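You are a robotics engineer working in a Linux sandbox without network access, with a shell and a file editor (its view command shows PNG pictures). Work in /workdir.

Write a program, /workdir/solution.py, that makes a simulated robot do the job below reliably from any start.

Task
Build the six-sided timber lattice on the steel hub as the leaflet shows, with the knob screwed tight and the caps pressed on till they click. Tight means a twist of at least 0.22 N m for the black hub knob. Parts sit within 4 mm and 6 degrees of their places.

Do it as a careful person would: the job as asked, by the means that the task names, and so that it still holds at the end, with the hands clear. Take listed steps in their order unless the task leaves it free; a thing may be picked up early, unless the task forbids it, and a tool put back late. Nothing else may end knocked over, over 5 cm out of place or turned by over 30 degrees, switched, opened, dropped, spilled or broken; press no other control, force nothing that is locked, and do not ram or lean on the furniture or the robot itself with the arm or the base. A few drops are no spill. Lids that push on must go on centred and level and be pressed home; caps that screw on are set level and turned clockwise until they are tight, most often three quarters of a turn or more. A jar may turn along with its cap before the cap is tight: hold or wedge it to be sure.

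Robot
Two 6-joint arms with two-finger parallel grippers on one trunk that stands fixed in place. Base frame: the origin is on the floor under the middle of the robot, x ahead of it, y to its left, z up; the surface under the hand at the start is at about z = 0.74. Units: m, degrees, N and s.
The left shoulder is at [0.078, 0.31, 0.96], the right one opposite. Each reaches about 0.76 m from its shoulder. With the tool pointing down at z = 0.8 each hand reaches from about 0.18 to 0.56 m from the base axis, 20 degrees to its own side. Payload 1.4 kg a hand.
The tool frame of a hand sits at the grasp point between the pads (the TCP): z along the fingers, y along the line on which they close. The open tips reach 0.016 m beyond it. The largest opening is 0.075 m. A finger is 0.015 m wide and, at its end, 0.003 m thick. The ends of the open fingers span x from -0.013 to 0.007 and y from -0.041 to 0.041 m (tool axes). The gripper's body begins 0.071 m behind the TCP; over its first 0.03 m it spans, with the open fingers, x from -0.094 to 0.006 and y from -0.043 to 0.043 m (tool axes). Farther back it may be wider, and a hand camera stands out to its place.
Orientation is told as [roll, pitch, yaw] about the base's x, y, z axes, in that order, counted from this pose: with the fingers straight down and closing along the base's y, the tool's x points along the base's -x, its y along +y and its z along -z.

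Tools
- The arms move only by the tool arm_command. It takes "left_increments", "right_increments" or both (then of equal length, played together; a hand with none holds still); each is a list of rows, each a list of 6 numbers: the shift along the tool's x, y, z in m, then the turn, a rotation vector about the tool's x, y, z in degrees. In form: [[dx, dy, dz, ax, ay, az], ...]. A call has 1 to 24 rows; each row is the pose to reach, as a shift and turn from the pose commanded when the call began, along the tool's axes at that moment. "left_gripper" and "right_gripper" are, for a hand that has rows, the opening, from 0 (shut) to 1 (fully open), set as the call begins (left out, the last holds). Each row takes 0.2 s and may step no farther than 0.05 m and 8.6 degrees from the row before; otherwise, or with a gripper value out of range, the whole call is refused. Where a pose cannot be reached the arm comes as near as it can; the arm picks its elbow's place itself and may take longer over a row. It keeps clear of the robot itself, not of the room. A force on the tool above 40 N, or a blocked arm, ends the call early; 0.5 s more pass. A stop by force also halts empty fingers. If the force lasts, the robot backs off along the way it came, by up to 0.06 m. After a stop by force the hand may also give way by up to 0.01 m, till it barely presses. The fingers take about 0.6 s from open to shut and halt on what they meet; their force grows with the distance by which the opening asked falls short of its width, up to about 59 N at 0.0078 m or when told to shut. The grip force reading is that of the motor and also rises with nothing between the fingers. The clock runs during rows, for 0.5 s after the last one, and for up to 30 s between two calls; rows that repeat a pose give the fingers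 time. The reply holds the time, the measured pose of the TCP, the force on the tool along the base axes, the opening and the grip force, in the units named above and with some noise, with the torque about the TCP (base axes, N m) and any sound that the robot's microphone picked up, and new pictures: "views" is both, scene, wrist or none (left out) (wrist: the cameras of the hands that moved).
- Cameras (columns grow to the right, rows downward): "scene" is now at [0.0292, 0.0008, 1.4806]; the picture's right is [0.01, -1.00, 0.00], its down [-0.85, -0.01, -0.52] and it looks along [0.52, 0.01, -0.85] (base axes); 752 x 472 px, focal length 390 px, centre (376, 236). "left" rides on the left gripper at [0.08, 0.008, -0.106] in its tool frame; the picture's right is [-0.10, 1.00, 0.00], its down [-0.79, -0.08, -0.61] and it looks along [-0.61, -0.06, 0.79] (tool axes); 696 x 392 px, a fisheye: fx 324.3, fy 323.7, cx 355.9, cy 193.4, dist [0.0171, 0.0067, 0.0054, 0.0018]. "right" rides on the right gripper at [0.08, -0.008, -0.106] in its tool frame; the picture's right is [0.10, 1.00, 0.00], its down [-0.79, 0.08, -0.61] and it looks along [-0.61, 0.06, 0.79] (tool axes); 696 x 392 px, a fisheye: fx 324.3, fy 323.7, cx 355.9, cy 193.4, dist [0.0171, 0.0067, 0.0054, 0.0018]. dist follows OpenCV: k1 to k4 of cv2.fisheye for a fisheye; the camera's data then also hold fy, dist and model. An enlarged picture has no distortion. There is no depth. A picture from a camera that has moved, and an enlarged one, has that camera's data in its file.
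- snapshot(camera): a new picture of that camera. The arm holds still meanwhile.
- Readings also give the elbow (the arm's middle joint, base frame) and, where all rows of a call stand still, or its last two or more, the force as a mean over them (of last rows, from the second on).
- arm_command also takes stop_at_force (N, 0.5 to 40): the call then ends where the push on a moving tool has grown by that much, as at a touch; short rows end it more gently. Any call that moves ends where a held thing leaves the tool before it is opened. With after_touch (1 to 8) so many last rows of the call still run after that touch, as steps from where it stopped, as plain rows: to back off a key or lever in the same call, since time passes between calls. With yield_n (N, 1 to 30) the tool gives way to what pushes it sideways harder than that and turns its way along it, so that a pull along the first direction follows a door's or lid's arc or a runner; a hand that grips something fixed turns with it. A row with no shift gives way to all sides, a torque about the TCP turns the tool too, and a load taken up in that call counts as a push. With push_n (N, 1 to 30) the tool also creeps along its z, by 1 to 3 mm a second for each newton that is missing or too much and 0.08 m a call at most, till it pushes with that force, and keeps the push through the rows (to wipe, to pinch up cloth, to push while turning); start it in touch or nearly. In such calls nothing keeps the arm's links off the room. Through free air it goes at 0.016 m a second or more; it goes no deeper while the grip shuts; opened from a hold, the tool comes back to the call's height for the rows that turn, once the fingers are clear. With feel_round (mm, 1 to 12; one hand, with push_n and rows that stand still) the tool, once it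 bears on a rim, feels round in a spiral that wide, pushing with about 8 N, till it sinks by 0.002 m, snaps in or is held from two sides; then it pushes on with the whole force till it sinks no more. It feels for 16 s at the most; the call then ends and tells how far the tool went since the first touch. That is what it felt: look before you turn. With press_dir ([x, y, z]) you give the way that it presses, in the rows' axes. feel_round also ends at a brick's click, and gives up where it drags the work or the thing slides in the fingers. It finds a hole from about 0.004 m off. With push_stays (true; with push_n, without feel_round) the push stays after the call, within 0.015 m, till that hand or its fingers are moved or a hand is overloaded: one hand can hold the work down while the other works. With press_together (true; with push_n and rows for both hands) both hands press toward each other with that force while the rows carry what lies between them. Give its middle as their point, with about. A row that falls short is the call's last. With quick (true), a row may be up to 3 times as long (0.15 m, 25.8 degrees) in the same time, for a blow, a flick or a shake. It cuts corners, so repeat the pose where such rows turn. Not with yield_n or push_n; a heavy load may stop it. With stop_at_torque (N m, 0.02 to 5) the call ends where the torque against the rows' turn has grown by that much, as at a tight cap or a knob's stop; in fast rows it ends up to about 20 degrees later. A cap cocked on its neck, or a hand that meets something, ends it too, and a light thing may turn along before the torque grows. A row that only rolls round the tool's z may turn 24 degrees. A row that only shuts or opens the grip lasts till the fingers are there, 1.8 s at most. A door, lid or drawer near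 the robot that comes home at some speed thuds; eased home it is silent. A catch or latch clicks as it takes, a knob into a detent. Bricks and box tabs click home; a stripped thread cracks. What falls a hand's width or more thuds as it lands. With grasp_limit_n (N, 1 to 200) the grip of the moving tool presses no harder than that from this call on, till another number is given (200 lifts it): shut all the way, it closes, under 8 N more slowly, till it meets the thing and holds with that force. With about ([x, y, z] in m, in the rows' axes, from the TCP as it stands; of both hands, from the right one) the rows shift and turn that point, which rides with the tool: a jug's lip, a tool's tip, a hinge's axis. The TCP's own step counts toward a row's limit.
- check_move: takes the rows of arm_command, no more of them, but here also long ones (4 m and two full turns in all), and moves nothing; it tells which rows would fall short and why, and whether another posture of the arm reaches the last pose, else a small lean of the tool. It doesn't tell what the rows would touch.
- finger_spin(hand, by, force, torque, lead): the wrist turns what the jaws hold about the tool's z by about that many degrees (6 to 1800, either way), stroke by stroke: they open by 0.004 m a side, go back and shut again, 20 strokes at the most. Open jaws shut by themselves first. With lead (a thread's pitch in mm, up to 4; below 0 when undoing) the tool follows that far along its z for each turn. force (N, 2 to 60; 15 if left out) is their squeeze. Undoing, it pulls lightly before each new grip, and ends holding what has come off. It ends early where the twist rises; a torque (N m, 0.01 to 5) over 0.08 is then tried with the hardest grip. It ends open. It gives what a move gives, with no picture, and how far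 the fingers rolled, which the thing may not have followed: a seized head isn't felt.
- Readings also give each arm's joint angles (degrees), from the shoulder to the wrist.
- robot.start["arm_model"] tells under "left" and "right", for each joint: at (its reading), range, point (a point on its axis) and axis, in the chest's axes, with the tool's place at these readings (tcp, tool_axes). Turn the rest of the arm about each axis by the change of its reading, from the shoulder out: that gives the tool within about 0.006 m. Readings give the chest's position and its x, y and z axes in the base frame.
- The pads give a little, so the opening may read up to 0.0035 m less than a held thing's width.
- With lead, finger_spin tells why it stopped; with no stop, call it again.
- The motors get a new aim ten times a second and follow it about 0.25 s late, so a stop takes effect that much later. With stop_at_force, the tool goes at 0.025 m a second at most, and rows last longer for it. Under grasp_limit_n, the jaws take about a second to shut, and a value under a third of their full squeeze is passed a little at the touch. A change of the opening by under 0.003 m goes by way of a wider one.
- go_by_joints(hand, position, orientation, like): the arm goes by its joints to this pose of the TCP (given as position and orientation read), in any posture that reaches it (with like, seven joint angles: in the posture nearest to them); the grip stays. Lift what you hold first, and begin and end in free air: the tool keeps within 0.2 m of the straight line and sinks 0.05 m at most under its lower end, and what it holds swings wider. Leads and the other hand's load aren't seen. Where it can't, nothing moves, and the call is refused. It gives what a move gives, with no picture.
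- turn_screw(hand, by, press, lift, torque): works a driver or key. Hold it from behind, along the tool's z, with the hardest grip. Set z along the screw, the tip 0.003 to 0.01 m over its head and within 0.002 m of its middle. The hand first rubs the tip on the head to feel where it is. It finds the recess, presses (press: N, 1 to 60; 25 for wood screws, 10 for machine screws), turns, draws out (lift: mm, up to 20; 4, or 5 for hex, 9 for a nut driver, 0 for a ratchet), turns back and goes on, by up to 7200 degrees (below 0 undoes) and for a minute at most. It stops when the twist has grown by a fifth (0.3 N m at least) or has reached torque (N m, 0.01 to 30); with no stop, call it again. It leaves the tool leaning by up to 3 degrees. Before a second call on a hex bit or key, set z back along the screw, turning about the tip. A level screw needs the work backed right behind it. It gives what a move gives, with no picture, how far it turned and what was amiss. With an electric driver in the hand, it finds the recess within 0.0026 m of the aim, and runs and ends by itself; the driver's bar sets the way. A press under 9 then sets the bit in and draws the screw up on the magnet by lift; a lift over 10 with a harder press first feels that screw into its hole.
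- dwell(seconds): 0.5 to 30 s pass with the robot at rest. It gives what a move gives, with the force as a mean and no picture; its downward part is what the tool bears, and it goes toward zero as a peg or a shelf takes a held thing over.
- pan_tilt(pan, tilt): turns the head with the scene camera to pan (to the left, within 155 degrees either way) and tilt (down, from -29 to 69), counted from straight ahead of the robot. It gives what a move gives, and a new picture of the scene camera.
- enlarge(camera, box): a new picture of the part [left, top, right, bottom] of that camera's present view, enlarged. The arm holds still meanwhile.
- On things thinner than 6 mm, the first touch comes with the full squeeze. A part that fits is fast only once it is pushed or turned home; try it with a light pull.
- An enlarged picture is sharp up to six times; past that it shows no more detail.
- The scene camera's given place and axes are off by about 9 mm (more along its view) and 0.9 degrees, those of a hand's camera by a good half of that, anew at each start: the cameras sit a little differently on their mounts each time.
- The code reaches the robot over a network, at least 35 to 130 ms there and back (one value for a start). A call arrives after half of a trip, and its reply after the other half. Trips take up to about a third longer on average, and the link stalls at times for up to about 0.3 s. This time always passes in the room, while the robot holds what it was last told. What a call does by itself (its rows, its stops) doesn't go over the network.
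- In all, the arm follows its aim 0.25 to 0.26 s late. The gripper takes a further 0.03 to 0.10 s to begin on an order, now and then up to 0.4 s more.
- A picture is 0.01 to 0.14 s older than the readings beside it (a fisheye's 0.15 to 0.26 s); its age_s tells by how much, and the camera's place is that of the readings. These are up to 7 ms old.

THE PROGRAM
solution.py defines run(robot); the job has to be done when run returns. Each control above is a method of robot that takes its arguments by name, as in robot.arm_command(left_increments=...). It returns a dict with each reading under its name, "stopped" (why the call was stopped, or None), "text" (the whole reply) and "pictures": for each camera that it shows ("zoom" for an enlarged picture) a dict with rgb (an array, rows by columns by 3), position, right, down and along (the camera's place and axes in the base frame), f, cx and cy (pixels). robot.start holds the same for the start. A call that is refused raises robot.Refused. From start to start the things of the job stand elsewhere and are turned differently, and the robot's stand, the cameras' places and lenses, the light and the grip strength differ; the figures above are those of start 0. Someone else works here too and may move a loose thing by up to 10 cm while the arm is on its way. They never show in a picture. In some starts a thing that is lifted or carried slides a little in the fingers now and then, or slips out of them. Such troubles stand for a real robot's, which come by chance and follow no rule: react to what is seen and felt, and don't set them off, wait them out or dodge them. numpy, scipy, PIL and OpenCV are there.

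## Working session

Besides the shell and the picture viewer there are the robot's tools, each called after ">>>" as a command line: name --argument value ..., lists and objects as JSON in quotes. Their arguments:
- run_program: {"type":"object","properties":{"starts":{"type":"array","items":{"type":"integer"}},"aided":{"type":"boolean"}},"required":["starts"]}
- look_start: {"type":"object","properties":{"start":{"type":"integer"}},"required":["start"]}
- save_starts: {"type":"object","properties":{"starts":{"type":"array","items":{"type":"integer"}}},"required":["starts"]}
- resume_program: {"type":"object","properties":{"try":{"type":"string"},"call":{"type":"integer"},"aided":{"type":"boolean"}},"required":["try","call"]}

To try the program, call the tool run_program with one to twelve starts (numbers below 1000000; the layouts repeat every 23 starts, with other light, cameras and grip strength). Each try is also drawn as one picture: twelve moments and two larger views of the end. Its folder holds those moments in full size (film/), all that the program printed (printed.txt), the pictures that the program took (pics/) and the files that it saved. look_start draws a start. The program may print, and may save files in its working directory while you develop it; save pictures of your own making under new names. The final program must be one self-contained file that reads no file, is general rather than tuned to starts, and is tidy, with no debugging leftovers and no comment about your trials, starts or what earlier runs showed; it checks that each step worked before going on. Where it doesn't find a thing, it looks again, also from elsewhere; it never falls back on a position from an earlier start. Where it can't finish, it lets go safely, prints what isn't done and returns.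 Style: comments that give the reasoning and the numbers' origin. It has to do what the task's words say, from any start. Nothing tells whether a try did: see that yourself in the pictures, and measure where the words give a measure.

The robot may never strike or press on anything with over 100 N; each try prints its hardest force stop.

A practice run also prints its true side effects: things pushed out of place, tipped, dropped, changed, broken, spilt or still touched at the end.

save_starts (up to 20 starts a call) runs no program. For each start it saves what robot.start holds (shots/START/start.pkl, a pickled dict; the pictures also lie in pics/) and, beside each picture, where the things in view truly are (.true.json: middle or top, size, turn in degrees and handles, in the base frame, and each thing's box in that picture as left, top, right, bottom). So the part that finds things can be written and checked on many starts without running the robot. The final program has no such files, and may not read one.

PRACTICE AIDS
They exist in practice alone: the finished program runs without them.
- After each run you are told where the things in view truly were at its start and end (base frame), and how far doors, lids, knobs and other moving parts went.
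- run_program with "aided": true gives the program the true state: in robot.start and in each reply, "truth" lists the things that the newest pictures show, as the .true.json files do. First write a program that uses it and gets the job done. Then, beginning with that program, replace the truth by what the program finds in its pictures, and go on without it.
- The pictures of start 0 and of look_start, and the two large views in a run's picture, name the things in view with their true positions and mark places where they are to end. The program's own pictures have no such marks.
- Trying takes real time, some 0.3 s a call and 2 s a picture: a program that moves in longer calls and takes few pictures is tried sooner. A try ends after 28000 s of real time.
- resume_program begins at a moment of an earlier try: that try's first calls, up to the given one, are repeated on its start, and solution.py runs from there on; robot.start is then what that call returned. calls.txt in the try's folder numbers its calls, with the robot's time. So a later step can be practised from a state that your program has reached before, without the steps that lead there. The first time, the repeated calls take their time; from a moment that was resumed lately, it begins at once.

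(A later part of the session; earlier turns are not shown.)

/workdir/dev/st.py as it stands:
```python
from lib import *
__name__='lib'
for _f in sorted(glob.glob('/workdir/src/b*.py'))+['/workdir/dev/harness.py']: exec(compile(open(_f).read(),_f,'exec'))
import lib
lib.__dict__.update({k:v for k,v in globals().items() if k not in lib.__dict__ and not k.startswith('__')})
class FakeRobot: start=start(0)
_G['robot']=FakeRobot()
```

```bash
cd /workdir; cat src/a80_grasps.py
```

```text
# ----------------------------------------------------------------------------
# Grasps, seats, and the choice of the next move
# ----------------------------------------------------------------------------

PLAY = 6 * MM   # between each open finger and the part


def grasp_pose(x, y, yaw, tilt, floor):
    """The tool's pose on a part: closing level, its fingers leaning forward (away from the
    camera) by tilt, the pads' ends at x, y and their lowest corner at the height floor."""
    rotation = spin(yaw)[:3, :3] @ turn(-tilt * Y) @ FINGERS_DOWN
    height = floor + FINGER_TIP * np.cos(tilt) + 6.5 * MM * abs(np.sin(tilt))
    return pose(rotation, np.r_[(x, y) - 11 * MM * rotation[:2, 2], height])


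class Grasps:
    """The ways to hold one kind, apart from those that only differ by one of its turns.
    Costs are counted so that 1 is a little worse and 6 as bad as one more move."""

    TILTS = np.array([0, 12, -12, 24, -22, -30, 36, 46, 54, 60, 66]) * DEG

    def __init__(self, kind, grips):
        """A grip is x, y, yaw, floor, width, cost, and the most tilt at which it can seat the part."""
        self.kind, rows = kind, []
        for (x, y, yaw, floor, width, cost, steepest), tilt in itertools.product(grips, self.TILTS):
            tool = grasp_pose(x, y, yaw, tilt, floor)
            if kind.shape.gap(self.hand(tool, width)).min() > 0.5 * MM and self.clears_bench(tool, width):
                rows.append((tool, width, cost + (tilt / (30 * DEG)) ** 2, abs(tilt) <= steepest))
        self.tools, self.widths, self.costs, self.seating = map(np.array, zip(*rows))

    @staticmethod
    def hand(tool, width):
        return apply(tool, HAND_POINTS[:, :3] + np.outer(HAND_POINTS[:, 3] * (width + PLAY), Y))

    def clears_bench(self, tool, width):
        return (self.hand(tool, width)[:, 2] > np.where(HAND_POINTS[:, 2] < -20 * MM, 8 * MM, 0.5 * MM)).all()

    def rolled(self, least):
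        """The same grasps of a tipped part after a roll about the closing line, by at least so many
        degrees toward upright: set down like that, it falls onto its next side. Costs are extra."""
        table, kind = copy.copy(self), self.kind
        table.tools, table.costs = self.tools.copy(), np.full(len(self.tools), np.inf)
        for (k, tool), roll, way in itertools.product(enumerate(self.tools), (58, 66, 76, 82, 90), (-1, 1)):
            landing = kind.resting(turn(way * roll * DEG * tool[:3, 1]))
            gain = (lean_of(kind.tipping) - lean_of(landing @ kind.tipping)) / DEG
            if gain > max(roll, least) - 1 and self.clears_bench(landing @ tool, self.widths[k]):
                table.tools[k], table.costs[k] = landing @ tool, (90 - roll) / 5
        return table


def make_grasps():
    # Bars are best held in the middle, where a push on a peg can't swivel them between the pads.
    spoke = [(x * MM, 0, yaw, 8 * MM, 22 * MM, ((x + 15) / 35) ** 2, 40 * DEG if -32 < x < 32 else -1)
             for x in (-62, -45, -30, -15, 0, 15, 30, 62) for yaw in (0, np.pi)]
    # By its pin a spoke can be taken from any side, and with the arm stretched out nearly level.
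    spoke += [(SPOKE_PIN, 0, yaw * DEG, floor * MM, 2 * PIN_RADIUS, cost, -1)
              for yaw in range(0, 360, 20) for floor, cost in ((32, 4), (44, 6))]
    lath = [(x * MM, 0, 0, 1.5 * MM, 24 * MM, (x / 35) ** 2, 40 * DEG if abs(x) < 50 else -1) for x in range(-75, 76, 15)]
    hub = [(0, 0, yaw * DEG, floor + 2 * MM, 2 * PIN_RADIUS, cost, -1)
           for yaw in (0, 15, 30, 45) for floor, cost in ((PEG_TOP, 0), (SPOKE_HEIGHT, 3))]
    grips = {HUB: hub, SPOKE: spoke, LATH: lath, KNOB: [(-3 * MM, 0, 0, 8 * MM, 41 * MM, 0, 0)],
             CAP: [(0, 0, 0, 2.5 * MM, 19 * MM, 0, 40 * DEG)], CAP_ON_TOP: [(0, 0, 0, 3 * MM, 19 * MM, 0, -1)],
             CAP_ON_SIDE: [(2 * MM, 0, yaw * DEG, 3 * MM, 19 * MM, 0, -1) for yaw in (0, 180)]
             + [(0, 0, yaw * DEG, 4 * MM, CAP_HEIGHT, 1, -1) for yaw in (90, 270)]}
    for kind in SPOKES_ON_SIDE:
        pin, body = apply(kind.tipping, [(SPOKE_PIN, 0, 48 * MM), (0, 0, SPOKE_HEIGHT / 2)])[:, :2]
        grips[kind] = ([(*pin, yaw * DEG, 4 * MM, 2 * PIN_RADIUS, 0, -1) for yaw in (90, 270)]
                       + [(x * MM, body[1], yaw, 6 * MM, SPOKE_HEIGHT, 0, -1) for x in (-25, 0, 25) for yaw in (0, np.pi)])
    return {kind: Grasps(kind, listed) for kind, listed in grips.items()}


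def make_rakes():
    """Where shut fingers can reach over a bar that lies across their way, and pull it nearer."""
    def behind(sides, floor):
        return [(x * MM, side * y * MM, side * yaw * DEG, floor, 0, (y - 20) / 4 + ((yaw - 90) / 40) ** 2, -1)
                for side in sides for x in (-60, -30, 0, 30, 60) for y in (20, 26, 32) for yaw in range(30, 151, 20)]

    return {LATH: Grasps(LATH, behind([1], 2 * MM)), SPOKE: Grasps(SPOKE, behind([1, -1], 15 * MM))}


GRASPS, RAKES = make_grasps(), make_rakes()
# A cap falls back upright from a lean of 50 degrees and a spoke from 35; a cap has a chamfer on
# which it may stay at 66 degrees from upside down.
ROLLED = {kind: GRASPS[kind].rolled(least)
          for kind, least in ((CAP_ON_SIDE, 58), (CAP_ON_TOP, 76), *((kind, 76) for kind in SPOKES_ON_SIDE))}


def shoved(part, starts, lengths):
    """Where a part slides to when a lath's end is drawn from these places along their y by these
    lengths. Pushed off its middle, a thing turns as if its friction lay at its mean radius."""
    shape, places = part.kind.shape, np.linalg.inv(starts) @ part.pose
    radius, rows = norm(shape.points[:, :2]).mean(), np.arange(len(starts))
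    face = box_points(np.linspace(-LATH_SIDE, LATH_SIDE, 5), [0], (4 * MM, 12 * MM))
    for share in np.linspace(0, 1, 70):
        points = (face + share * lengths[:, None, None] * Y - places[:, None, :3, 3]) @ places[:, :3, :3]
        deepest = points[rows, shape.gap(points.reshape(-1, 3)).reshape(len(rows), -1).argmin(1)]
        gaps = shape.gap(deepest)
        x, y = unit(np.transpose([gaps - shape.gap(deepest + 0.1 * MM * axis) for axis in (X, Y)])).T
        lever = (deepest[:, 0] * y - deepest[:, 1] * x) / radius
        ahead = np.maximum(-gaps, 0) / (1 + lever ** 2)
        places = places @ flat(ahead * x, ahead * y, ahead * lever / radius)
    return starts @ places


class Seat:
    """A part's place on the hub, and the leaflet's step that fills it."""

    def __init__(self, step, kind, number, local, travel):
        self.step, self.kind, self.number, self.local = step, kind, number, local
        self.travel = travel   # how far the part slides down its pins
        # One that misses them stays up by that much, and pictures tell heights to some 2 mm.
        self.tolerance = np.clip(travel / 4, 2.5 * MM, 5 * MM)
        self.part = None


def make_seats():
    seats = [Seat(3, KNOB, 0, shift(z=SPOKE_HEIGHT), STUD_TOP - SPOKE_HEIGHT)]
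    for number in range(6):
        ray, layer = spin(number * 60 * DEG), number % 2
        height = SPOKE_HEIGHT + layer * LATH_HEIGHT
        chord = ray @ spin(30 * DEG) @ flat(PIN_CIRCLE * np.cos(30 * DEG), 0, 90 * DEG, height)
        seats += [Seat(2, SPOKE, number, ray @ shift(SPOKE_CIRCLE), PEG_TOP - 8.1 * MM),
                  Seat(4 + layer, LATH, number, chord, PIN_TOP - height),
                  Seat(6, CAP, number, ray @ shift(PIN_CIRCLE, 0, CAP_SEAT), PIN_TOP - CAP_SEAT)]
    return sorted(seats, key=lambda seat: seat.step)


class Move:
    """One thing done with one part: the action is the name of the Fitter's method for it."""

    def __init__(self, action, cost, arm, part, table, grasp, taken, put=None, seat=None, place=None):
        self.action, self.cost, self.arm, self.part = action, cost, arm, part
        self.seat, self.place = seat, place
        self.push = None   # of a sweep: the part to push, the lath's first place, its shift, the outcome
        self.setbacks = 0
        self.clicks = np.inf   # of a mount: how many had been heard when the part was in the hand
        self.choice, self.width = (grasp, taken), table.widths[grasp]
        self.grasp = part.kind.turns[taken] @ table.tools[grasp]               # the tool's pose on the part
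        self.turn = np.eye(4) if put is None else put @ inverse(self.grasp)    # the part's pose on its seat or place


def cheapest(moves):
    return min(filter(None, moves), key=lambda move: move.cost, default=None)


class Planner:
    """Chooses the next move from what is known now."""

    EXTRA_MOVE = 6
    CLEARING = LATTICE_RADIUS + 30 * MM   # the lattice, and room for a finger beside it

    def __init__(self, arms, bench, parts, seats, site=None):
        self.arms, self.bench, self.seats, self.site = arms, bench, seats, site
        self.hub, self.bare = parts[0], not any(seat.part for seat in seats)
        self.loose = [part for part in parts[1:] if part.known and part.seat is None]
        self.room = Room(bench, arms, [part for part in parts if part.known])
        self.takes = {}

    @staticmethod
    def postures(arm, tools):
        """The cost of the arm's posture; it must also be able to lift the tool by 3 cm."""
        shape, tools = tools.shape[:-2], tools.reshape(-1, 4, 4)
        joints, room = arm.reach(tools)
        fit = np.flatnonzero(room > 2 * DEG)
        costs = np.full(len(tools), np.inf)
        least = np.minimum(room[fit], arm.reach(shift(z=0.03) @ tools[fit])[1])
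        costs[fit] = (3 * ramp(room[fit], 35 * DEG, 0) ** 2 + (joints[fit, 5] / (2 * np.pi / 3)) ** 2
                      + np.where(least < 0, np.inf, 6 * ramp(least, 10 * DEG, 0)))
        return costs.reshape(shape)

    def rate(self, arm, table, places, grasps, ignore=None):
        """For each place and grasp the least cost, and the turn of the part that has it. With
        ignore left out, only the arm's reach counts, not what is in the hand's way."""
        tools = places[:, None, None] @ table.kind.turns @ table.tools[grasps, None]
        costs = self.postures(arm, tools)
        fit = np.nonzero(np.isfinite(costs))
        if ignore is not None and len(fit[0]):
            widths = table.widths[grasps][fit[1]]
            gaps = np.min([self.room.hand_gaps(arm, shift(z=lift) @ tools[fit], widths + play, ignore)
                           for play, lift in ((0, 0), (2 * PLAY, 0), (2 * PLAY, 0.02))], 0)
            costs[fit] += np.where(gaps > 0, 4 * ramp(gaps, 10 * MM, 0) ** 2, np.inf)
        return costs.min(2), costs.argmin(2)

    def caught(self, part, places):
        """Whether something over these places would keep the part from being lifted."""
        gaps = np.array([self.room.load_gaps(part.kind, shift(z=z) @ places, [part]) for z in np.arange(6) * 8 * MM])
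        return gaps.min(0) < np.minimum(gaps[0], 0) - 2 * MM

    def taking(self, arm, part):
        """The grasps with which this arm can take the part where it lies: indices, costs, turns."""
        if (arm, part) not in self.takes:
            table = GRASPS[part.kind]
            costs, turns = self.rate(arm, table, part.pose[None], np.arange(len(table.tools)), [part])
            tools = part.kind.turns[turns[0]] @ table.tools
            for snagged in [grasp for other, grasp in part.snags if other is arm]:
                unlike = norm(tools[:, :3, 3] - snagged[:3, 3]) + 0.05 * norm(tools[:, :3, :3] - snagged[:3, :3]).max(1)
                costs += 3 * ramp(unlike, 0.04, 0)
            grasps = np.flatnonzero(np.isfinite(costs[0]) & ~self.caught(part, part.pose[None]))
            self.takes[arm, part] = grasps, (costs[0] + table.costs)[grasps], turns[0, grasps]
        return self.takes[arm, part]

    def seating(self, seats):
        """For each arm, seat and grasp, the cost and the turn at which the seat can be filled."""
        table, places = GRASPS[seats[0].kind], self.site @ np.array([seat.local for seat in seats])
        size = len(self.arms), len(seats), len(table.tools)
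        costs, turns = np.full(size, np.inf), np.zeros(size, int)
        # What lies loose in the lattice's place will be gone by then.
        ignore = [part for part in self.room.things if (self.in_the_way(part) if part in self.loose else not self.hub_in_place())]
        for k, arm in enumerate(self.arms):
            rated = self.rate(arm, table, places, np.flatnonzero(table.seating), ignore)
            costs[k][:, table.seating], turns[k][:, table.seating] = rated
        # A hard seat has to be filled all the same, so the best way to fill it costs 2 at most.
        return costs - np.clip((costs + table.costs).min((0, 2)) - 2, 0, 50)[:, None], turns

    def hub_in_place(self):
        return norm(self.hub.pose[:2, 3] - self.site[:2, 3]) < 1e-6

    def in_the_way(self, part, radius=CLEARING):
        return norm(apply(part.pose, part.kind.shape.points)[:, :2] - self.site[:2, 3]).min() < radius

    def nearest_site(self):
        """All pins must be over the bench when their caps are pressed on, and clear of the robot's plate."""
        return max(self.bench.corners()[:, 0].min() + PIN_CIRCLE, 0.37)

    def cramped(self, sites):
        """The cost of these sites' nearness to the bench's edge and to the leaflet."""
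        depth, between_ends = self.bench.behind_leaflet(sites[:, :2, 3])
        return 100 * (ramp(self.nearest_site() - sites[:, 0, 3], 0.001, 0.02) + ramp(np.maximum(-depth, -between_ends), 0.21, 0.15) ** 2)

    def choose_site(self):
        """Where to build: the arms should reach all seats, and few things should have to give way."""
        xs = self.nearest_site() + np.arange(0, 0.07, 0.015)
        sites = np.concatenate([[self.hub.pose], flat(*grid(xs, np.arange(-0.12, 0.121, 0.02), np.arange(0, 60, 10) * DEG), TABLE)])
        costs = self.EXTRA_MOVE * (np.arange(len(sites)) > 0) + self.cramped(sites)
        for part in self.loose:
            if part.kind is not SPOKE:
                distances = norm(apply(part.pose, part.kind.shape.points)[:, :2] - sites[:, None, :2, 3]).min(1)
                costs += self.EXTRA_MOVE * ramp(distances, self.CLEARING + 0.01, self.CLEARING - 0.005)
        for seat in self.seats:
            table = GRASPS[seat.kind]
            grasps = np.flatnonzero(table.seating & (table.costs < 2))
            side = np.sign(np.median([part.pose[1, 3] for part in self.loose if part.kind is seat.kind] or [0]))
            costs += np.min([(self.rate(arm, table, sites @ seat.local, grasps)[0] + table.costs[grasps]).min(1)
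                             + self.EXTRA_MOVE * (arm.side == -side) for arm in self.arms], 0).clip(0, 50)
        # The fewer of the ways round the knob a hand can reach, the more strokes it needs.
        knob = sites[:, None] @ shift(z=SPOKE_HEIGHT) @ spin(np.arange(24) * 15 * DEG) @ GRASPS[KNOB].tools[0]
        strokes = [(arm.reach(knob.reshape(-1, 4, 4))[1] > 8 * DEG).reshape(len(sites), -1).sum(1) for arm in self.arms]
        return sites[np.argmin(costs + self.EXTRA_MOVE * ramp(np.max(strokes, 0), 12, 4))]

    def to_seat(self, seats):
        """The best direct move onto one of the seats that are due, of a plan that fills them all."""
< truncated lines 253-287 >
...tal.shape)
            if np.isfinite(total[row, column]):
                put = part.kind.turns[put_turns[row, column]] @ puts.tools[grasps[column]]
                moves.append(Move("carry", total[row, column], arm, part, table, grasps[column], turns[column], put,
                                  place=places[hopeful[row]]))
        return cheapest(moves)

    def prospects(self, kind, places, wishes, ignore=None):
        """For each place and wish, the least cost of taking a part from there for that wish.
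        The wishes are given as what they cost with each arm (first axis) and grasp (last axis)."""
        result = np.full((len(places), wishes.shape[1]), 3.0 * self.EXTRA_MOVE)
        for arm, costs in zip(self.arms, wishes):
            grasps = np.flatnonzero(costs.min(0) < self.EXTRA_MOVE)
            if len(grasps) and len(places):
                taking = self.rate(arm, GRASPS[kind], places, grasps, ignore)[0]
                result = np.minimum(result, (taking[:, None] + costs[:, grasps]).min(2))
        return result

    def on_bench(self, kind, places):
        """Whether these places are well on the bench, and in the head's view."""
        points = apply(places, kind.shape.points)[..., :2]
        return (self.bench.inside(points).min(1) > 15 * MM) & self.bench.in_view(places[:, :2, 3], self.bench.eye())

    def aside(self, part, must=None, shun=None):
        """A move to a free place outside the lattice's, from where the part can go straight to most
        seats of its kind, and surely fulfil the wish must. Around shun, a tool's pose, there has to
        be room for the hand. A tipped part is rolled toward upright, or else put where it can be."""
        kind, random = part.kind, np.random.default_rng(len(self.loose) + len(part.snags))
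        places = flat(*random.uniform((0.22, -0.65, 0), (0.65, 0.65, 2 * np.pi), (2500, 3)).T, TABLE)
        outside = norm(apply(places, kind.shape.points)[..., :2] - self.site[:2, 3]).min(1) > self.CLEARING + 8 * MM
        places = places[outside & self.on_bench(kind, places)]
        gaps = self.room.load_gaps(kind, places, [part])
        places, gaps = places[gaps > 12 * MM][:400], gaps[gaps > 12 * MM][:400]
        seats = [seat for seat in self.seats if seat.kind is kind.upright and seat.part is None]
        costs = self.prospects(kind.upright, places, self.seating(seats)[0] + GRASPS[kind.upright].costs).mean(1)
        costs += 4 * ramp(gaps, Room.FAR, 12 * MM) + 3 * norm(places[:, :2, 3] - part.pose[:2, 3])
        if shun is not None:
            costs += 20 * ramp(norm(places[:, :2, 3] - shun[:2, 3]), 0.3, 0.2)
        if kind in ROLLED:
            move = self.to_place(part, places, costs, ROLLED[kind])
            if move:
                return move
            must = np.tile(ROLLED[kind].costs, (2, 1))
        if must is not None and np.isfinite(must.min()):
            # What is in the hand's way takes long to work out, so that is done for the likeliest places only.
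            wish = must[:, None] - must.min()
            prospects = self.prospects(kind, places, wish)[:, 0] + 2
            likely = np.argsort(costs + 3 * prospects)[:40]
            prospects[likely] = self.prospects(kind, places[likely], wish, [part])[:, 0]
            costs += 3 * prospects
            # If one move doesn't bring it to a place that will do, it should bring it nearer to one.
            hopeless = prospects >= 3 * self.EXTRA_MOVE
            if hopeless.all():
                return None
            costs += 30 * hopeless * norm(places[:, :2, 3] - places[costs.argmin(), :2, 3])
        return self.to_place(part, places, costs)

    def put_away(self, move):
        """A move to the bench for the part that is in the hand for that move."""
        for arm in self.arms:
            grasps, turns = np.array([move.choice] * (arm is move.arm), int).reshape(-1, 2).T
            self.takes[arm, move.part] = grasps, np.zeros(len(grasps)), turns
        return self.aside(move.part)

    def make_way(self, part):
        """A move of what keeps the hand from taking or raking this part."""
        tables = [tables[part.kind] for tables in (GRASPS, RAKES) if part.kind in tables]
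        for table, arm in itertools.product(tables, self.arms):
            costs, turns = self.rate(arm, table, part.pose[None], np.arange(len(table.tools)), self.loose)
            best = np.argmin(costs[0] + table.costs)
            tool = part.pose @ part.kind.turns[turns[0, best]] @ table.tools[best]
            for other in self.loose if np.isfinite(costs[0, best]) else ():
                gap = Room(self.bench, self.arms, [other]).hand_gaps(arm, tool[None], table.widths[best] + 2 * PLAY)[0]
                move = other is not part and gap < 3 * MM and self.aside(other, shun=tool)
                if move:
                    return move
        return None

    def rake(self, part):
        """A pull that brings a bar nearer; the move's place is where the bar should come to."""
        moves = []
        for arm in self.arms if part.kind in RAKES else ():
            table = RAKES[part.kind]
            grasps = np.arange(len(table.tools))
            costs, turns = self.rate(arm, table, part.pose[None], grasps, [])
            for way, length in itertools.product((0, 0.5, -0.5), (0.07, 0.04)):
                place = shift(*apply(spin(way), length * unit((arm.linkage.base - part.pose[:3, 3]) * (1, 1, 0)))) @ part.pose
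                total = costs[0] + table.costs + abs(way) - 50 * length
                total += 8 * ramp(self.room.load_gaps(part.kind, place[None], [part])[0], 10 * MM, -5 * MM)
                # The fingers must be behind the bar, as seen along the pull.
                sides = (part.kind.turns[turns[0]] @ table.tools)[:, 1, 3] * (inverse(part.pose) @ place)[1, 3]
                total[sides >= 0] = np.inf
                if np.isfinite(total.min()):
                    best = total.argmin()
                    moves.append(Move("rake", total[best], arm, part, table, best, turns[0, best], place=place))
        return cheapest(moves)

    def beyond(self, part):
        """Whether no hand could take the part but at full stretch, even with the other loose ones gone."""
        table = GRASPS[part.kind]
        return all(norm(part.pose[:2, 3] - arm.linkage.base[:2]) > 0.5 for arm in self.arms) and all(
            self.rate(arm, table, part.pose[None], np.arange(len(table.tools)), self.loose)[0].min() > 7 for arm in self.arms)

    def leeway(self, kind, places):
        """The most room, in degrees, that an arm's joints have at any grasp of a part in these places."""
        tools = (places[:, None, None] @ kind.turns[:, None] @ GRASPS[kind].tools).reshape(-1, 4, 4)
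        return np.max([arm.reach(tools)[1].reshape(len(places), -1).max(1) for arm in self.arms], 0) / DEG

    def shoves(self, part):
        """Ways to draw a part nearer with a hanging lath: its first places, its shifts, the outcomes and their costs."""
        points, starts, blades = apply(part.pose, part.kind.shape.points), [], []
        for arm, angle, lean in itertools.product(self.arms, np.arange(-45, 46, 15) * DEG, np.arange(10, 41, 10) * DEG):
            dx, dy = arm.linkage.base[:2] - part.pose[:2, 3]
            frame = flat(0, 0, np.arctan2(dy, dx) + angle - 90 * DEG, TABLE)   # its y is the way of the pull
            x, y, z = apply(inverse(frame), points).T
            # The lath's end stands on the bench, and its top leans over the part.
            hanging = pose(turn(-lean * X) @ np.c_[UP, X, Y]) @ shift(LATH_END, 0, -LATH_HEIGHT)
            for offset in np.unique(np.linspace(0.5, -0.5, 7) * max(np.ptp(x) - 0.04, 0)) + (x.min() + x.max()) / 2:
                starts.append(frame @ shift(offset, (y - z * np.tan(lean))[abs(x - offset) < LATH_SIDE + 0.01].min() - 0.015))
                blades.append(starts[-1] @ hanging)
        starts, blades = np.array(starts), np.array(blades)
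        # With the lath, no hand reaches farther than 0.87 m from the arm's foot.
        near = np.min([norm(starts[:, :2, 3] - arm.linkage.base[:2]) for arm in self.arms], 0) < 0.87
        free = np.repeat(np.flatnonzero(near & (self.room.load_gaps(LATH, blades) > 5 * MM)), 3)
        if not len(free):
            return [[]] * 4
        starts, blades, lengths = starts[free], blades[free], np.resize((0.08, 0.13, 0.18), len(free))
        ways, ends = lengths[:, None] * starts[:, :3, 1], shoved(part, starts, lengths)
        gains = np.minimum(self.leeway(part.kind, ends), 40) - self.leeway(part.kind, part.pose[None])
        # Other loose parts may be pushed along, but not the laths, one of which goes back to its place.
        soft = [other for other in self.loose if other.kind is not LATH] + [part]
        hard, easy = (np.min([self.room.load_gaps(part.kind, shift(*(-back * ways.T)) @ ends, ignore) for back in (0, 0.25)], 0)
                      for ignore in (soft, [part]))
        good = (gains > 4) & (hard > 15 * MM) & self.on_bench(part.kind, ends)
        return blades[good], ways[good], ends[good], (4 * ramp(easy, 0.02, 0) - gains / 4 + 10 * lengths)[good]

    def sweep(self, part):
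        """A pull with a lath, held by its end, for a part that is out of reach; or a move of a lath to where it can be taken so."""
        helpers, table = [other for other in self.loose if other.kind is LATH and other is not part], GRASPS[LATH]
        blades, ways, ends, costs = self.shoves(part)
        must, pushes = np.full((2, len(table.tools)), np.inf), {}
        for (k, arm), grasp in itertools.product(enumerate(self.arms), np.flatnonzero(table.tools[:, 0, 3] > 0.055)):
            if len(blades):
                rated, turns = self.rate(arm, table, blades, [grasp], [])
                totals = costs + rated[:, 0]
                for row in np.argsort(totals)[:min(12, np.isfinite(totals).sum())]:
                    blade = blades[row] @ LATH.turns[turns[row, 0]]
                    tools = shift(*np.outer(ways[row], np.linspace(0, 1, 9))) @ blade @ table.tools[grasp]
                    if arm.reach(tools)[1].min() > 2 * DEG and self.room.hand_gaps(arm, tools, table.widths[grasp], [part]).min() > 3 * MM:
                        must[k, grasp], pushes[arm, grasp] = totals[row], (blade, ways[row], ends[row])
                        break
        moves = []
        for (k, arm), helper in itertools.product(enumerate(self.arms), helpers if pushes else ()):
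            for grasp, cost, taken in zip(*self.taking(arm, helper)):
                if cost - table.costs[grasp] + must[k, grasp] < must.min() + 2 * self.EXTRA_MOVE:
                    moves.append(Move("sweep", cost + must[k, grasp], arm, helper, table, grasp, taken, place=helper.pose))
                    blade, way, end = pushes[arm, grasp]
                    moves[-1].push = part, blade @ inverse(LATH.turns[taken]), way, end
        return cheapest(moves) or cheapest(self.aside(helper, must) for helper in (helpers if pushes else ()))

    def drag(self, way):
        """A slide of the whole lattice along the bench, by its knob or else by the stud."""
        handle = next(seat.part for seat in self.seats if seat.kind is KNOB) or self.hub
        table, place, moves = GRASPS[handle.kind], shift(*way) @ handle.pose, []
        for arm, taken in itertools.product(self.arms, range(len(handle.kind.turns))):
            tools = np.array([handle.pose, place])[:, None] @ handle.kind.turns[taken] @ table.tools
            costs = self.postures(arm, tools).sum(0) + table.costs
            costs[self.room.hand_gaps(arm, tools[0], table.widths + 2 * PLAY, [handle]) < 0] = np.inf
            if np.isfinite(costs.min()):
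                moves.append(Move("drag", costs.min(), arm, handle, table, costs.argmin(), taken, place=place))
        return cheapest(moves)

    def uncover(self, part):
        """A drag of the lattice off a part that has fallen under it."""
        if self.bare or not self.in_the_way(part):
            return None
        angles, lengths = grid(np.arange(24) * 15 * DEG, (0.02, 0.035, 0.05, 0.07))
        ways, table = np.c_[np.cos(angles), np.sin(angles), 0 * angles] * lengths[:, None], GRASPS[part.kind]
        # Against the lattice, it is as if the part went the other way.
        passing = [shift(*(-share * ways.T)) @ part.pose for share in np.linspace(0, 1, 6)]
        gaps = np.array([self.room.load_gaps(part.kind, places, self.loose) for places in passing])
        costs = np.min([self.rate(arm, table, passing[-1], np.arange(len(table.tools)), self.loose)[0] + table.costs
                        for arm in self.arms], 0).min(1).clip(0, 50)
        costs += 50 * self.caught(part, passing[-1]) + 10 * (gaps.min(0) < np.minimum(gaps[0], 0) - MM) + 40 * lengths
        return self.drag(ways[np.argmin(costs + self.cramped(shift(*ways.T) @ self.site) / 5)])

    def next_move(self):
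        """The move that is due, or None if the hand can't take any of the parts that are."""
        seats = [seat for seat in self.seats if seat.part is None]
        seats = [seat for seat in seats if seat.kind is seats[0].kind]
        fallen = sorted((part for part in self.loose if part.perched or part.kind in ROLLED), key=lambda part: -part.pose[2, 3])
        blocking = [part for part in self.loose if self.in_the_way(part)]
        # Parts that are due can go straight to their seats, if only the hub gets to its place.
        if self.hub_in_place():
            blocking = [part for part in blocking if part.kind is not seats[0].kind]
        elif self.bare:
            blocking = [part for part in blocking if part.kind is not SPOKE or self.in_the_way(part, HUB_RADIUS + 15 * MM)]
        for part in fallen + blocking:
            move = self.aside(part) or self.rake(part) or self.make_way(part) or self.uncover(part)
            if move:
                return move
        if not self.hub_in_place():
            move = self.to_place(self.hub, self.site[None]) if self.bare else self.drag((self.site - self.hub.pose)[:2, 3])
            return move or self.make_way(self.hub)
        # What is out of reach is fetched early, while there are laths to do it with.
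        for part in filter(self.beyond, self.loose):
            move = self.rake(part) or self.sweep(part)
            if move:
                return move
        move = self.to_seat(seats)
        if move:
            return move
        parts = [part for part in self.loose if part.kind is seats[0].kind]
        parts = [part for part in parts if self.in_the_way(part)] or parts
        must = self.seating([seat for seat in seats if seat.step == seats[0].step])[0].min(1) + GRASPS[seats[0].kind].costs
        for way_out in (lambda part: self.aside(part, must), self.rake, self.make_way, self.uncover, self.sweep):
            move = cheapest(map(way_out, parts))
            if move:
                return move
        return None
```

```bash
cd /workdir/dev; cat lib.py | head -30; export OMP_NUM_THREADS=1; (time python3 t_plan.py a 0,0 11,11) > /tmp/p_new.txt 2>&1 &
rm -rf /tmp/old; mkdir -p /tmp/old; cp -r /tmp/src_b033 /tmp/old/src; cp -r /workdir/dev /tmp/old/dev; ln -s /workdir/runs /tmp/old/runs; ln -s /workdir/shots /tmp/old/shots; cd /tmp/old/dev; sed -i 's#/workdir/src#/tmp/old/src#g' lib.py st.py; sed -i 's/if not hasattr(job,.plate.).*/job.clicks=0/' /tmp/old/dev/harness.py; sed -i 's#/workdir/dev/harness#/tmp/old/dev/harness#' st.py;  (time python3 t_plan.py a 0,0 11,11) > /tmp/p_old.txt 2>&1; wait; cat /tmp/p_old.txt /tmp/p_new.txt
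```

```text
import glob,pickle,sys,json,os,time
for _f in sorted(glob.glob('/workdir/src/a*.py')): exec(compile(open(_f).read(),_f,'exec'))
np.set_printoptions(precision=4,suppress=True,linewidth=170)
def shots(run):
    S=pickle.load(open(f'{run}/shots.pkl','rb'))
    for k,s in enumerate(S):
        s['data']=[dict(c,rgb=cv2.imread(f'{run}/v{k:03d}_{i}.png')[...,::-1].copy()) for i,c in enumerate(s['cams'])]
    return S
def draw(rgb,outs,scale=1,col=(0,255,0),im=None):
    if im is None: im=cv2.resize(np.ascontiguousarray(rgb[...,::-1]),None,fx=scale,fy=scale,interpolation=cv2.INTER_CUBIC)
    for o in outs:
        for p in o.pixel: cv2.circle(im,tuple(int(a) for a in np.round(((p+.5)*scale-.5)*16)),12,col,-1,cv2.LINE_AA,4)
    return im
def tile(ims,cols,out='/tmp/m.png',w=None):
    if w: ims=[cv2.resize(i,(w,i.shape[0]*w//i.shape[1]),interpolation=cv2.INTER_AREA) for i in ims]
    H=max(i.shape[0] for i in ims);W=max(i.shape[1] for i in ims)
    M=np.zeros((H*((len(ims)+cols-1)//cols),W*cols,3),np.uint8)
    for k,i in enumerate(ims): M[k//cols*H:k//cols*H+i.shape[0],k%cols*W:k%cols*W+i.shape[1]]=i
    cv2.imwrite(out,M)
def start(s): return pickle.load(open(f'/workdir/shots/{s}/start.pkl','rb'))
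def offline_survey(s):
    S=shots(f'/workdir/runs/008_start{s}');D=S[4]['data'];p=Picture(D[0]);b=p.bench_hues(p.pose,None);p.classify(b)
    B=Belief();cam=Frame(B,p.pose,None,spread(np.array([7,7,11]),.7));parts=[Part(B,k) for k in KINDS for _ in range(k.count)]
    bench=Bench(p,cam);Z=[Picture(d) for d in D[1:]];[z.classify(z.bench_hues(z.pose,b)) for z in Z]
    for kind in KINDS:
        cam.anchor=p.pose
        known=[q for q in parts if q.known];pl=Sight(p,cam,known).spot(kind,bench.in_view,kind.count+2);pix=[bench.pixels(T[:3,3]) for T in pl]
        for px,T in zip(pix,pl):
            free=[q for q in parts if q.kind is kind and not q.known]
            if not free: continue
0,0 [42  2] 29 t4+73/15 sL>7 hR>0 lR>75 lL>16/36 lLSW-2(s765>753) sL1 sL1 sL0 sL1 sL10/36 sL>14/60 sL1 kR>3 kR1 lR1 lR2/36 lR3/36 lR0 lL1 lR1 cL1 cL1 cL1 cL>6/46 cR1 cL>6/46 cL2 cL>7/46 cR2
11,11 [37 10] 28 t5+47/8 lL>2 cR>1 hR>1 lR~2 lR~3/36 lR~6 sL1 sL1 sL1 sL0 sL0 sL1 kR2 lL0 lR0 lR0 lR>29/46 lR1 lR>28/46 lR2/36 lR5/36 cL1 cL1 cR1 cL1 cL3/36 cL>5/46 cL1

real	2m11.481s
user	2m1.157s
sys	0m6.248s
0,0 [42  2] 29 t5+74/17 sL>7 hR>0 lR>75 lL>16/36 lLSW-2(s765>753) sL1 sL1 sL0 sL1 sL10/36 sL>14/60 sL1 kR>3 kR1 lR1 lR2/36 lR3/36 lR0 lL1 lR1 cL1 cL1 cL1 cL>6/46 cR1 cL>6/46 cL2 cL>7/46 cR2
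11,11 [37 10] 28 t4+50/10 lL>3 cL>2 hR>1 lR~2 lR~3/36 lR~6 sL1 sL1 sL3 sL0 sL0 sL1 kR2 lL0 lR0 lR1 lR>30/46 lR1 lR>29/46 lR2/36 lR7/36 cL1 cL1 cL1 cL1 cL3/36 cL>5/46 cL1

real	2m17.428s
user	2m9.416s
sys	0m4.251s
```

```bash
cd /workdir; cat src/a00_head.py src/a90_arm.py src/b10_eyes.py
```

```text
"""Builds the six-sided timber lattice on the steel hub, in the leaflet's order: six spokes on the
hub's pegs, the knob screwed tight, three lower and three upper laths on the pins, six caps.

The parts are found by fitting their outlines to the pictures. One Kalman filter holds their places
together with the errors of the cameras and of the arms' readings, so each picture improves them
all. A planner picks the next move from what is known then; each move is checked by the fingers'
opening, by a picture or by a sound, and after a setback the robot looks round and plans anew.

Units are metres, radians and newtons. A pose is a 4 x 4 matrix, in the base frame unless told otherwise.
"""
import contextlib
import copy
import itertools

import cv2
import numpy as np
from scipy import ndimage
from scipy.optimize import linear_sum_assignment
from scipy.spatial import ConvexHull
from scipy.spatial.transform import Rotation


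# ----------------------------------------------------------------------------
# Moving an arm
# ----------------------------------------------------------------------------

class Setback(Exception):
    """A step didn't work; the program has to look round and plan anew."""


class Unreachable(Setback):
    """The arm can't go that way."""


def line(a, b, step):
    """The poses after a on the straight way to b, at most step (m) apart, or a like turn."""
    way = step_of(inverse(a) @ b)
    count = int(np.ceil(max(norm(way[:3]), 0.25 * norm(way[3:]), 1e-9) / step))
    return [between(a, b, (k + 1) / count) for k in range(count)]


class Arm(Hand):
    """A soft joint only moves once its command is ahead of it by what its friction takes. So
    each joint's command leads by that much while it moves, and by the bend that a load causes."""

    SLACK = np.array([0.22, 0.38, 0.3, 0.33, 0.4, 0.35]) * DEG
    STIFFNESS = np.array([80, 80, 80, 10, 10, 10])   # N m for each radian

    def __init__(self, call, belief, start, name):
        super().__init__(belief, start, name)
        self.call = call
        self.command = self.reading   # rows count from the pose last commanded, which isn't told
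        self.held, self.calibrated = None, False

    def aim(self, reading, lead=0.0, push=0.0):
        """The command that holds the tool at a reading, pushing down with that force."""
        joints = self.linkage.angles(reading)
        jacobian = self.linkage.forward(joints)[1]
        # With its command more than some 13 cm ahead, the robot takes the arm for blocked.
        push = min(push, 0.125 / norm(jacobian[:3] @ (jacobian[2] / self.STIFFNESS)))
        lead = lead + jacobian[2] * (9.81 * self.load - push) / self.STIFFNESS
        return self.linkage.forward(self.linkage.within(joints + lead))[0]

    def play(self, commands, opening=None, **options):
        """Send these commanded poses, in as many rows and calls as the robot's limits ask for."""
        poses = [self.command]
        for command in commands:
            way = step_of(inverse(poses[-1]) @ command)
            count = int(max(norm(way[:3]) / 0.047, norm(way[3:]) / (8 * DEG))) + 1
            poses += [between(poses[-1], command, (k + 1) / count) for k in range(count)]
        if opening is not None:
            options[self.name + "_gripper"] = float(np.clip(opening / FULL_OPENING, 0, 1))
        views = options.pop("views", "none")
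        for first in range(1, len(poses), 24):
            chunk = poses[first:first + 24]
            rows = [(step_of(inverse(self.command) @ T) / spread(1000, 1)).tolist() for T in chunk]
            reply = self.call("arm_command", **{self.name + "_increments": rows}, **options,
                              views=views if first + 24 >= len(poses) else "none")
            self.command = chunk[-1]
            if reply["stopped"] or "out of reach" in reply["text"]:
                self.command = self.aim(self.reading)
                if reply["stopped"]:
                    raise Setback(f"the {self.name} arm was stopped: {reply['stopped']}")
                raise Unreachable(f"the {self.name} arm fell short")
        return reply

    def leading(self, readings, push=0.0):
        """The commands that take the tool through these readings."""
        at, sides, commands = self.linkage.angles(self.reading), np.zeros(6), []
        for reading, joints in zip(readings, self.linkage.solve(np.array(readings))[0]):
            if abs(joints - self.linkage.within(joints)).max() > 8 * DEG:
                raise Unreachable(f"a joint of the {self.name} arm is at its end")
            moving = abs(joints - at) > 0.04 * DEG
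            sides, at = np.where(moving, np.sign(joints - at), sides), np.where(moving, joints, at)
            commands.append(self.aim(reading, sides * self.SLACK, push))
        return commands

    def follow(self, readings, wait=2, free=True, **options):
        """Go through these readings, wait there for so many rows, and ease off."""
        commands = self.leading(readings)
        reply = self.play(commands + commands[-1:] * wait + [self.aim(readings[-1])], **options)
        if free:   # then what the tool is off by is partly an error of the command as counted here
            self.command = between(self.command, self.aim(self.reading), 0.4)
        return reply

    def go(self, *tools, step=12 * MM, **options):
        """Go straight through these true poses, all of them near."""
        readings = [self.reading]
        for tool in tools:
            readings += readings[-1:] + line(readings[-1], self.reading_for(tool), step)
        return self.follow(readings[2:], **options)

    def press(self, tool, force, stir=0.0, **options):
        """Bear down toward this pose with that force, stirring in a circle of that radius."""
        reading = self.reading_for(tool)
        commands = [self.aim(reading, push=force * part) for part in np.linspace(0, 1, 3 + int(force / 5))[1:]]
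        for angle in np.arange(16) * 45 * DEG if stir else ():
            commands.append(shift(*apply(spin(angle), min(1, 0.4 + angle / 8) * stir * X)) @ self.aim(reading, push=force))
        return self.play(commands + [self.aim(reading, push=force)] * 2, **options)

    def relax(self, **options):
        """Stay where the tool is, without pushing."""
        return self.play(line(self.command, self.aim(self.reading), 0.02) + [self.aim(self.reading)], **options)

    def off(self, tool):
        """How far the tool is from a pose, with turns counted at 7 cm from it."""
        way = step_of(inverse(tool) @ self.pose)
        return np.hypot(norm(way[:3]), 0.07 * norm(way[3:]))

    def settle(self, tool, tolerance, tries):
        for _ in range(tries):
            if self.off(tool) > tolerance:
                self.go(tool, wait=1)
        return self.off(tool)

    def grip(self, opening, **options):
        return self.play([self.command] * 3, opening, **options)

    def raised(self, tool, height, inward=0.0):
        """The tool raised by that much, and drawn in as far as asked or as its reach demands."""
        toward = (self.linkage.base - tool[:3, 3]) * (1, 1, 0)
        steps = np.clip(norm(toward) - 0.3, 0, inward) + np.arange(40) * 5 * MM
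        tools = shift(*np.outer(steps, unit(toward)).T) @ shift(z=height) @ tool
        room = self.reach(tools)[1] / DEG
        # A degree of room, up to 10, is worth a centimetre; the first three are a must.
        return tools[np.argmax(np.minimum(room, 10) + 10 * np.minimum(room, 3) - 100 * steps)]

    def swing(self, stations):
        """Readings on the way by the joints through these readings, slowing down at each."""
        joints, readings = self.linkage.within(self.linkage.solve(np.array(stations))[0]), []
        for a, b, first, last in zip(stations, stations[1:], joints, joints[1:]):
            length = max(norm(b[:3, 3] - a[:3, 3]) / 0.028, abs(last - first).max() / (4.5 * DEG))
            if length > 0.02:
                count = int(length) + 2
                parts = 0.5 - 0.5 * np.cos(np.pi * np.arange(1, count) / count)
                readings += [self.linkage.forward(first + part * (last - first))[0] for part in parts] + [b]
        return readings or stations[-1:]

    def travel(self, tool, room, opening=None, **options):
        """Go to a pose in free air by the lowest way that keeps 2 cm from everything."""
        start, best = self.pose, (np.inf, None, 0)
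        width = max(self.opening, opening or 0)
        for lift, inward in sorted(itertools.product((-1, 0, 0.03, 0.06, 0.1, 0.16), (0, 0.1, 0.2)), key=sum):
            top = max(start[2, 3], tool[2, 3]) + lift
            corners = [self.raised(end, max(top - end[2, 3], 0), inward) for end in (start, tool)]
            readings = self.swing([self.reading, *map(self.reading_for, corners + [tool])])
            tools = np.array([start] + [self.model(self.linkage.angles(T), T, self.belief.x)[0] for T in readings])
            gaps = room.gaps(self, tools, width)
            # Near the ends, no more room can be asked for than they have themselves.
            wanted = np.min([gaps[end] + 0.25 * norm(tools[:, :3, 3] - tools[end, :3, 3]) for end in (0, -1)], 0)
            lack = (np.minimum(wanted, 20 * MM) - gaps).max()
            if lack < best[0]:
                best = lack, readings, gaps.min() - min(gaps[0], 0)
            if lack < 2 * MM:
                break
        if best[2] < -1 * MM:
            raise Unreachable(f"the {self.name} hand has no clear way")
        return self.follow(best[1], opening=opening, **options)

# ----------------------------------------------------------------------------
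# Keeping track of the parts
# ----------------------------------------------------------------------------

class Workshop:
    """The robot and the parts, and the ways to look at them."""

    def __init__(self, robot):
        self.robot, self.belief = robot, Belief()
        self.head = Camera("scene", self.belief, np.eye(4), None, spread(np.array([7, 7, 11]), 0.7))
        self.plate = Frame(self.belief, np.eye(4))
        self.parts = [Part(self.belief, kind) for kind in KINDS for _ in range(kind.count)]
        self.hub, self.seats = self.parts[0], make_seats()
        self.arms = [Arm(self.call, self.belief, robot.start, name) for name in ("left", "right")]
        self.bench, self.random = None, np.random.default_rng(0)
        self.sight = None   # the newest picture of a hand's camera
        self.clicks = 0     # the caps heard to snap on, less those heard to pop off
        self.tight = False  # whether the knob is

    def call(self, name, **arguments):
        try:
            reply = getattr(self.robot, name)(**arguments)
        except self.robot.Refused as refusal:
            raise Setback(f"{name} was refused: {refusal}") from refusal
        if "left_position" in reply:
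            for arm in self.arms:
                arm.read(reply)
        for text in reply["text"].splitlines():
            if text.startswith("heard"):
                self.clicks += text.count("snap") - text.count("pop")
        return reply

    def known(self):
        return [part for part in self.parts if part.known]

    def lattice(self):
        return [self.hub] + [seat.part for seat in self.seats if seat.part]

    def room(self):
        return Room(self.bench, self.arms, self.known())

    def missing(self):
        return [part for part in self.parts if not part.known]

    def screens(self):
        fingers = {finger: finger.kind.shape for arm in self.arms for finger in arm.fingers}
        return {self.plate: PLATE} | {arm: PALM for arm in self.arms} | fingers

    def view(self, camera, data):
        picture = Picture(data)
        if camera is self.head:
            camera.anchor = picture.pose
        camera.hues = picture.bench_hues(picture.pose, camera.hues)
        picture.classify(camera.hues)
        return Sight(picture, camera, self.known(), self.screens())

    def enlarged(self, camera, box):
        return self.view(camera, self.call("enlarge", camera=camera.name, box=[int(edge) for edge in box])["pictures"]["zoom"])

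    def zoom(self, sight, points):
        """The same view, enlarged round these points if that shows them much better."""
        size = np.array([sight.picture.width, sight.picture.height])
        pixels = sight.picture.project(apply(inverse(sight.camera.pose), points))
        share = max(1 / 6, (1.5 * np.ptp(pixels, axis=0) / size).max())   # past six times, there is no more detail
        if share > 0.6:
            sight.things = self.known()
            return sight
        half = np.ceil(size * share / 2)
        middle = np.clip(np.rint((pixels.min(0) + pixels.max(0)) / 2), half, size - half)
        return self.enlarged(sight.camera, (*(middle - half), *(middle + half)))

    def park(self, arm):
        """Beside the shoulder, the arm is out of the head's view and of the other arm's way."""
        tool = flat(0.12, arm.side * 0.58, arm.side * 60 * DEG, 1.0) @ pose(FINGERS_DOWN)
        if arm.off(tool) < 0.08:
            return
        try:
            if self.bench:
                arm.travel(tool, self.room(), wait=0)
            else:
                arm.follow(arm.swing([arm.reading, arm.raised(arm.reading, max(1 - arm.reading[2, 3], 0)), tool]), wait=0)
        except Unreachable:
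            # The robot finds a way by itself, but that may sag by 5 cm, so it has to begin high up.
            with contextlib.suppress(Unreachable):
                arm.go(arm.raised(arm.pose, max(TABLE + 0.2 - arm.pose[2, 3], 0)), step=20 * MM)
            joints = np.zeros(7)
            joints[arm.linkage.used] = arm.linkage.angles(tool) / DEG
            self.call("go_by_joints", hand=arm.name, position=tool[:3, 3].tolist(), orientation=[0, 0, arm.side * 60],
                      like=joints.tolist())
            arm.command = arm.aim(arm.reading)

    def lose(self, part):
        """The part isn't where it was believed to be."""
        if part.seat:
            part.seat.part = None
        if part.parent:
            part.hand_over(None)
        part.known, part.strayed, part.seat, part.kind = False, True, None, part.kind.upright

    def check_lattice(self, wide):
        """Find the lattice anew, in case it has been moved, and see that no part has left it."""
        lattice = self.lattice()
        for moved in (False, True):
            if moved:
                wide.track(lattice, self.hub, [sliding(50, 20)], (len(lattice) + 1) // 2)
            close = self.zoom(wide, apply(self.hub.pose, circle_points(PIN_CIRCLE, SPOKE_HEIGHT)))
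            visible = list(close.visible(lattice))
            good = close.track(visible, self.hub, (sliding(1, 1), sliding(8, 5)), max(len(visible) // 2, 1))
            if good:
                for part in lattice[1:]:
                    if part not in good and close.lacks(part) and not (self.tight and part.seat.step <= 3):
                        self.lose(part)
                return
        if len(lattice) > 1:
            raise Setback("the lattice isn't seen")
        self.lose(self.hub)

    def pick_out(self, sight):
        """Look for the missing parts in a picture, and tell where their colours show although none fits.
        Only a hand's camera is near enough to make out a part that lies on top of others."""
        puzzles = []
        for height, kind in itertools.product([TABLE] + [TABLE + 0.026] * (sight.camera is not self.head), KINDS):
            missing = [part for part in self.missing() if part.kind is kind and (part.strayed or height == TABLE)]
            sight.things = self.known()
            places = sight.spot(kind, self.bench.in_view, len(missing) + 2, height) if missing else []
            pixels = [sight.picture.project(apply(inverse(sight.camera.pose), place[:3, 3])) for place in places]
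            for place, pixel in zip(places, pixels):
                if missing:
                    # Each fit tells more about the camera, and so about where a pixel lies.
                    place[:2, 3] = sight.picture.ground(sight.camera.pose, pixel, height)[:2]
                    if self.zoom(sight, apply(place, kind.shape.points)).identify(missing[0], place):
                        self.found(missing.pop(0))
                    else:
                        puzzles.append(place[:2, 3])
        return puzzles

    def found(self, part):
        """Tidy up what a fit has told about a part."""
        seat = next(seat for seat in self.seats if seat.kind is KNOB)
        if part.kind is KNOB and len(self.lattice()) == 7 and norm(part.pose[:2, 3] - self.hub.pose[:2, 3]) < 5 * MM:
            # Its thread may have taken, so it can't be treated as loose.
            part.hand_over(self.hub)
            seat.part, part.seat = part, seat
        elif part.pose[2, 3] != TABLE and not part.perched:
            part.lay_flat(sliding(3, 3))

    def survey(self):
        """Check all parts with the head's camera, and look for those whose places aren't known."""
        for arm in self.arms:
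            self.park(arm)
        wide = self.view(self.head, self.call("pan_tilt", pan=0, tilt=58)["pictures"]["scene"])
        self.bench = self.bench or Bench(wide.picture, self.head)
        if self.hub.known:
            self.check_lattice(wide)
        for part in self.known():
            if part not in self.lattice() and wide.lacks(part):
                self.lose(part)
        return self.pick_out(wide)

    def search(self, puzzles):
        """Look for what the head doesn't find with the hands' cameras: where it was last and where
        the head was puzzled, twice and each time from another side, then all over."""
        places = [part.pose[:2, 3] for part in self.missing() if part.strayed] + puzzles[:3]
        for x, y in 2 * places + [self.hub.pose[:2, 3]] * self.hub.known + [(0.5, 0.35), (0.55, 0.1), (0.55, -0.2), (0.5, -0.5)]:
            if self.missing():
                arm, other = self.arms[::1 if y > self.random.uniform(-0.12, 0.12) else -1]
                self.park(other)
                dx, dy = (x, y) - arm.linkage.base[:2]
                # Far places can only be seen with the hand pointing outward, near ones only with it turned in.
                yaws = np.arctan2(dy, dx) + self.random.uniform(-1, 1, 12) * np.linspace(50, 180, 12) * DEG
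                tools = flat(x, y, yaws, TABLE) @ shift(-0.05) @ pose(turn(-15 * DEG * Y) @ FINGERS_DOWN)
                tools = np.array([arm.raised(tool, 0.16) for tool in tools])
                fit = (arm.reach(tools)[1] > 3 * DEG) & (self.room().hand_gaps(arm, tools, FULL_OPENING) > 5 * MM)
                with contextlib.suppress(Unreachable):
                    self.see(arm, arm.travel(tools[fit.argmax()], self.room(), FULL_OPENING, wait=3, views="wrist"))
                    self.pick_out(self.sight)

    def calibrate(self, arm):
        """Learn where the camera sits from the fingers, and the arm's errors from the parts."""
        for y, z, yaw, tilt, opening in ((0.3, 0.93, 10, 0, 75), (0.14, 0.9, -65, 15, 30), (0.3, 0.88, 45, 25, 50)):
            tool = flat(0.38, arm.side * y, arm.side * yaw * DEG, z) @ pose(turn(-tilt * DEG * Y) @ FINGERS_DOWN)
            reply = arm.travel(tool, self.room(), opening * MM, wait=4, views="wrist")
            sight = self.view(arm.camera, reply["pictures"][arm.name])
            close = self.enlarged(arm.camera, (206, 110, 506, 380))
            Sight(close.picture, arm.camera, arm.fingers, {arm: PALM}).fit(arm.fingers)
            sight.fit(sight.visible(self.known()), 3)
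        arm.calibrated = True

    def see(self, arm, reply=None):
        """Bring what the hand's camera shows up to date, and tell which parts it has confirmed."""
        reply = reply or arm.play([arm.command], views="wrist")
        sight, good = self.view(arm.camera, reply["pictures"][arm.name]), {}
        if arm.held:
            slips = spread(0.2, 0.2), spread(np.array([4, 0.5, 4]), 5), spread(10, 15)
            good = sight.track([arm.held], arm.held, slips, level=False)
        visible = sight.visible([part for part in self.known() if part is not arm.held])
        nearest = sorted(visible, key=lambda part: norm(part.pose[:3, 3] - arm.pose[:3, 3]))
        lattice = [part for part in nearest if part in self.lattice()][:8]
        loose = [part for part in nearest if part not in self.lattice()][:10 - len(lattice)]
        for part in [self.hub] + loose:
            part.loosen(sliding(0.1, 0.1), level=True)
        good |= sight.fit(lattice + loose)
        clear = [part for part in lattice if visible[part].share > 0.5]
        if sum(part in good for part in clear) < len(clear) / 2:
            good |= sight.track(lattice, self.hub, (sliding(4, 3), sliding(15, 10)), (len(clear) + 1) // 2)
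        for part in loose:
            if part not in good and visible[part].share > 0.5:
                good |= sight.track([part], part, (sliding(4, 4), sliding(15, 15)))
        self.sight = sight
        return good

    def viewpoint(self, arm, tool, height, things):
        """A pose about that far above the tool's, from where the hand's camera shows these things best."""
        room, camera, best = self.room(), arm.camera.local, (-np.inf, None)
        picture = Picture(self.robot.start["pictures"][arm.name])
        picture.margin = 30   # the camera may point some 5 degrees off
        level = spin(heading(tool @ spin(90 * DEG)))
        others = [(part.kind.shape, part.pose) for part in self.known() if part is not arm.held]
        for x, y in itertools.product((0, -0.05, 0.05), repeat=2):
            view = arm.raised(shift(*apply(level, (x, y, 0))) @ tool, height)
            if arm.reach(view[None])[1][0] < 0:
                continue
            screens = [(PALM, view)] + [(part.kind.shape, view @ part.local) for part in [*arm.fingers, arm.held] if part]
            shares = [Outline(picture, view @ camera, thing.kind, thing.pose,
                              screens + [other for other in others if other[0] is not thing.kind.shape]).share
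                      for thing in things]
            merit = min(np.mean(shares), 0.75) - 3 * np.hypot(x, y)
            merit -= 200 * max(15 * MM - room.gaps(arm, view[None], arm.opening)[0], 0)
            best = max(best, (merit, view), key=lambda pair: pair[0])
        return arm.raised(tool, height) if best[1] is None else best[1]
```

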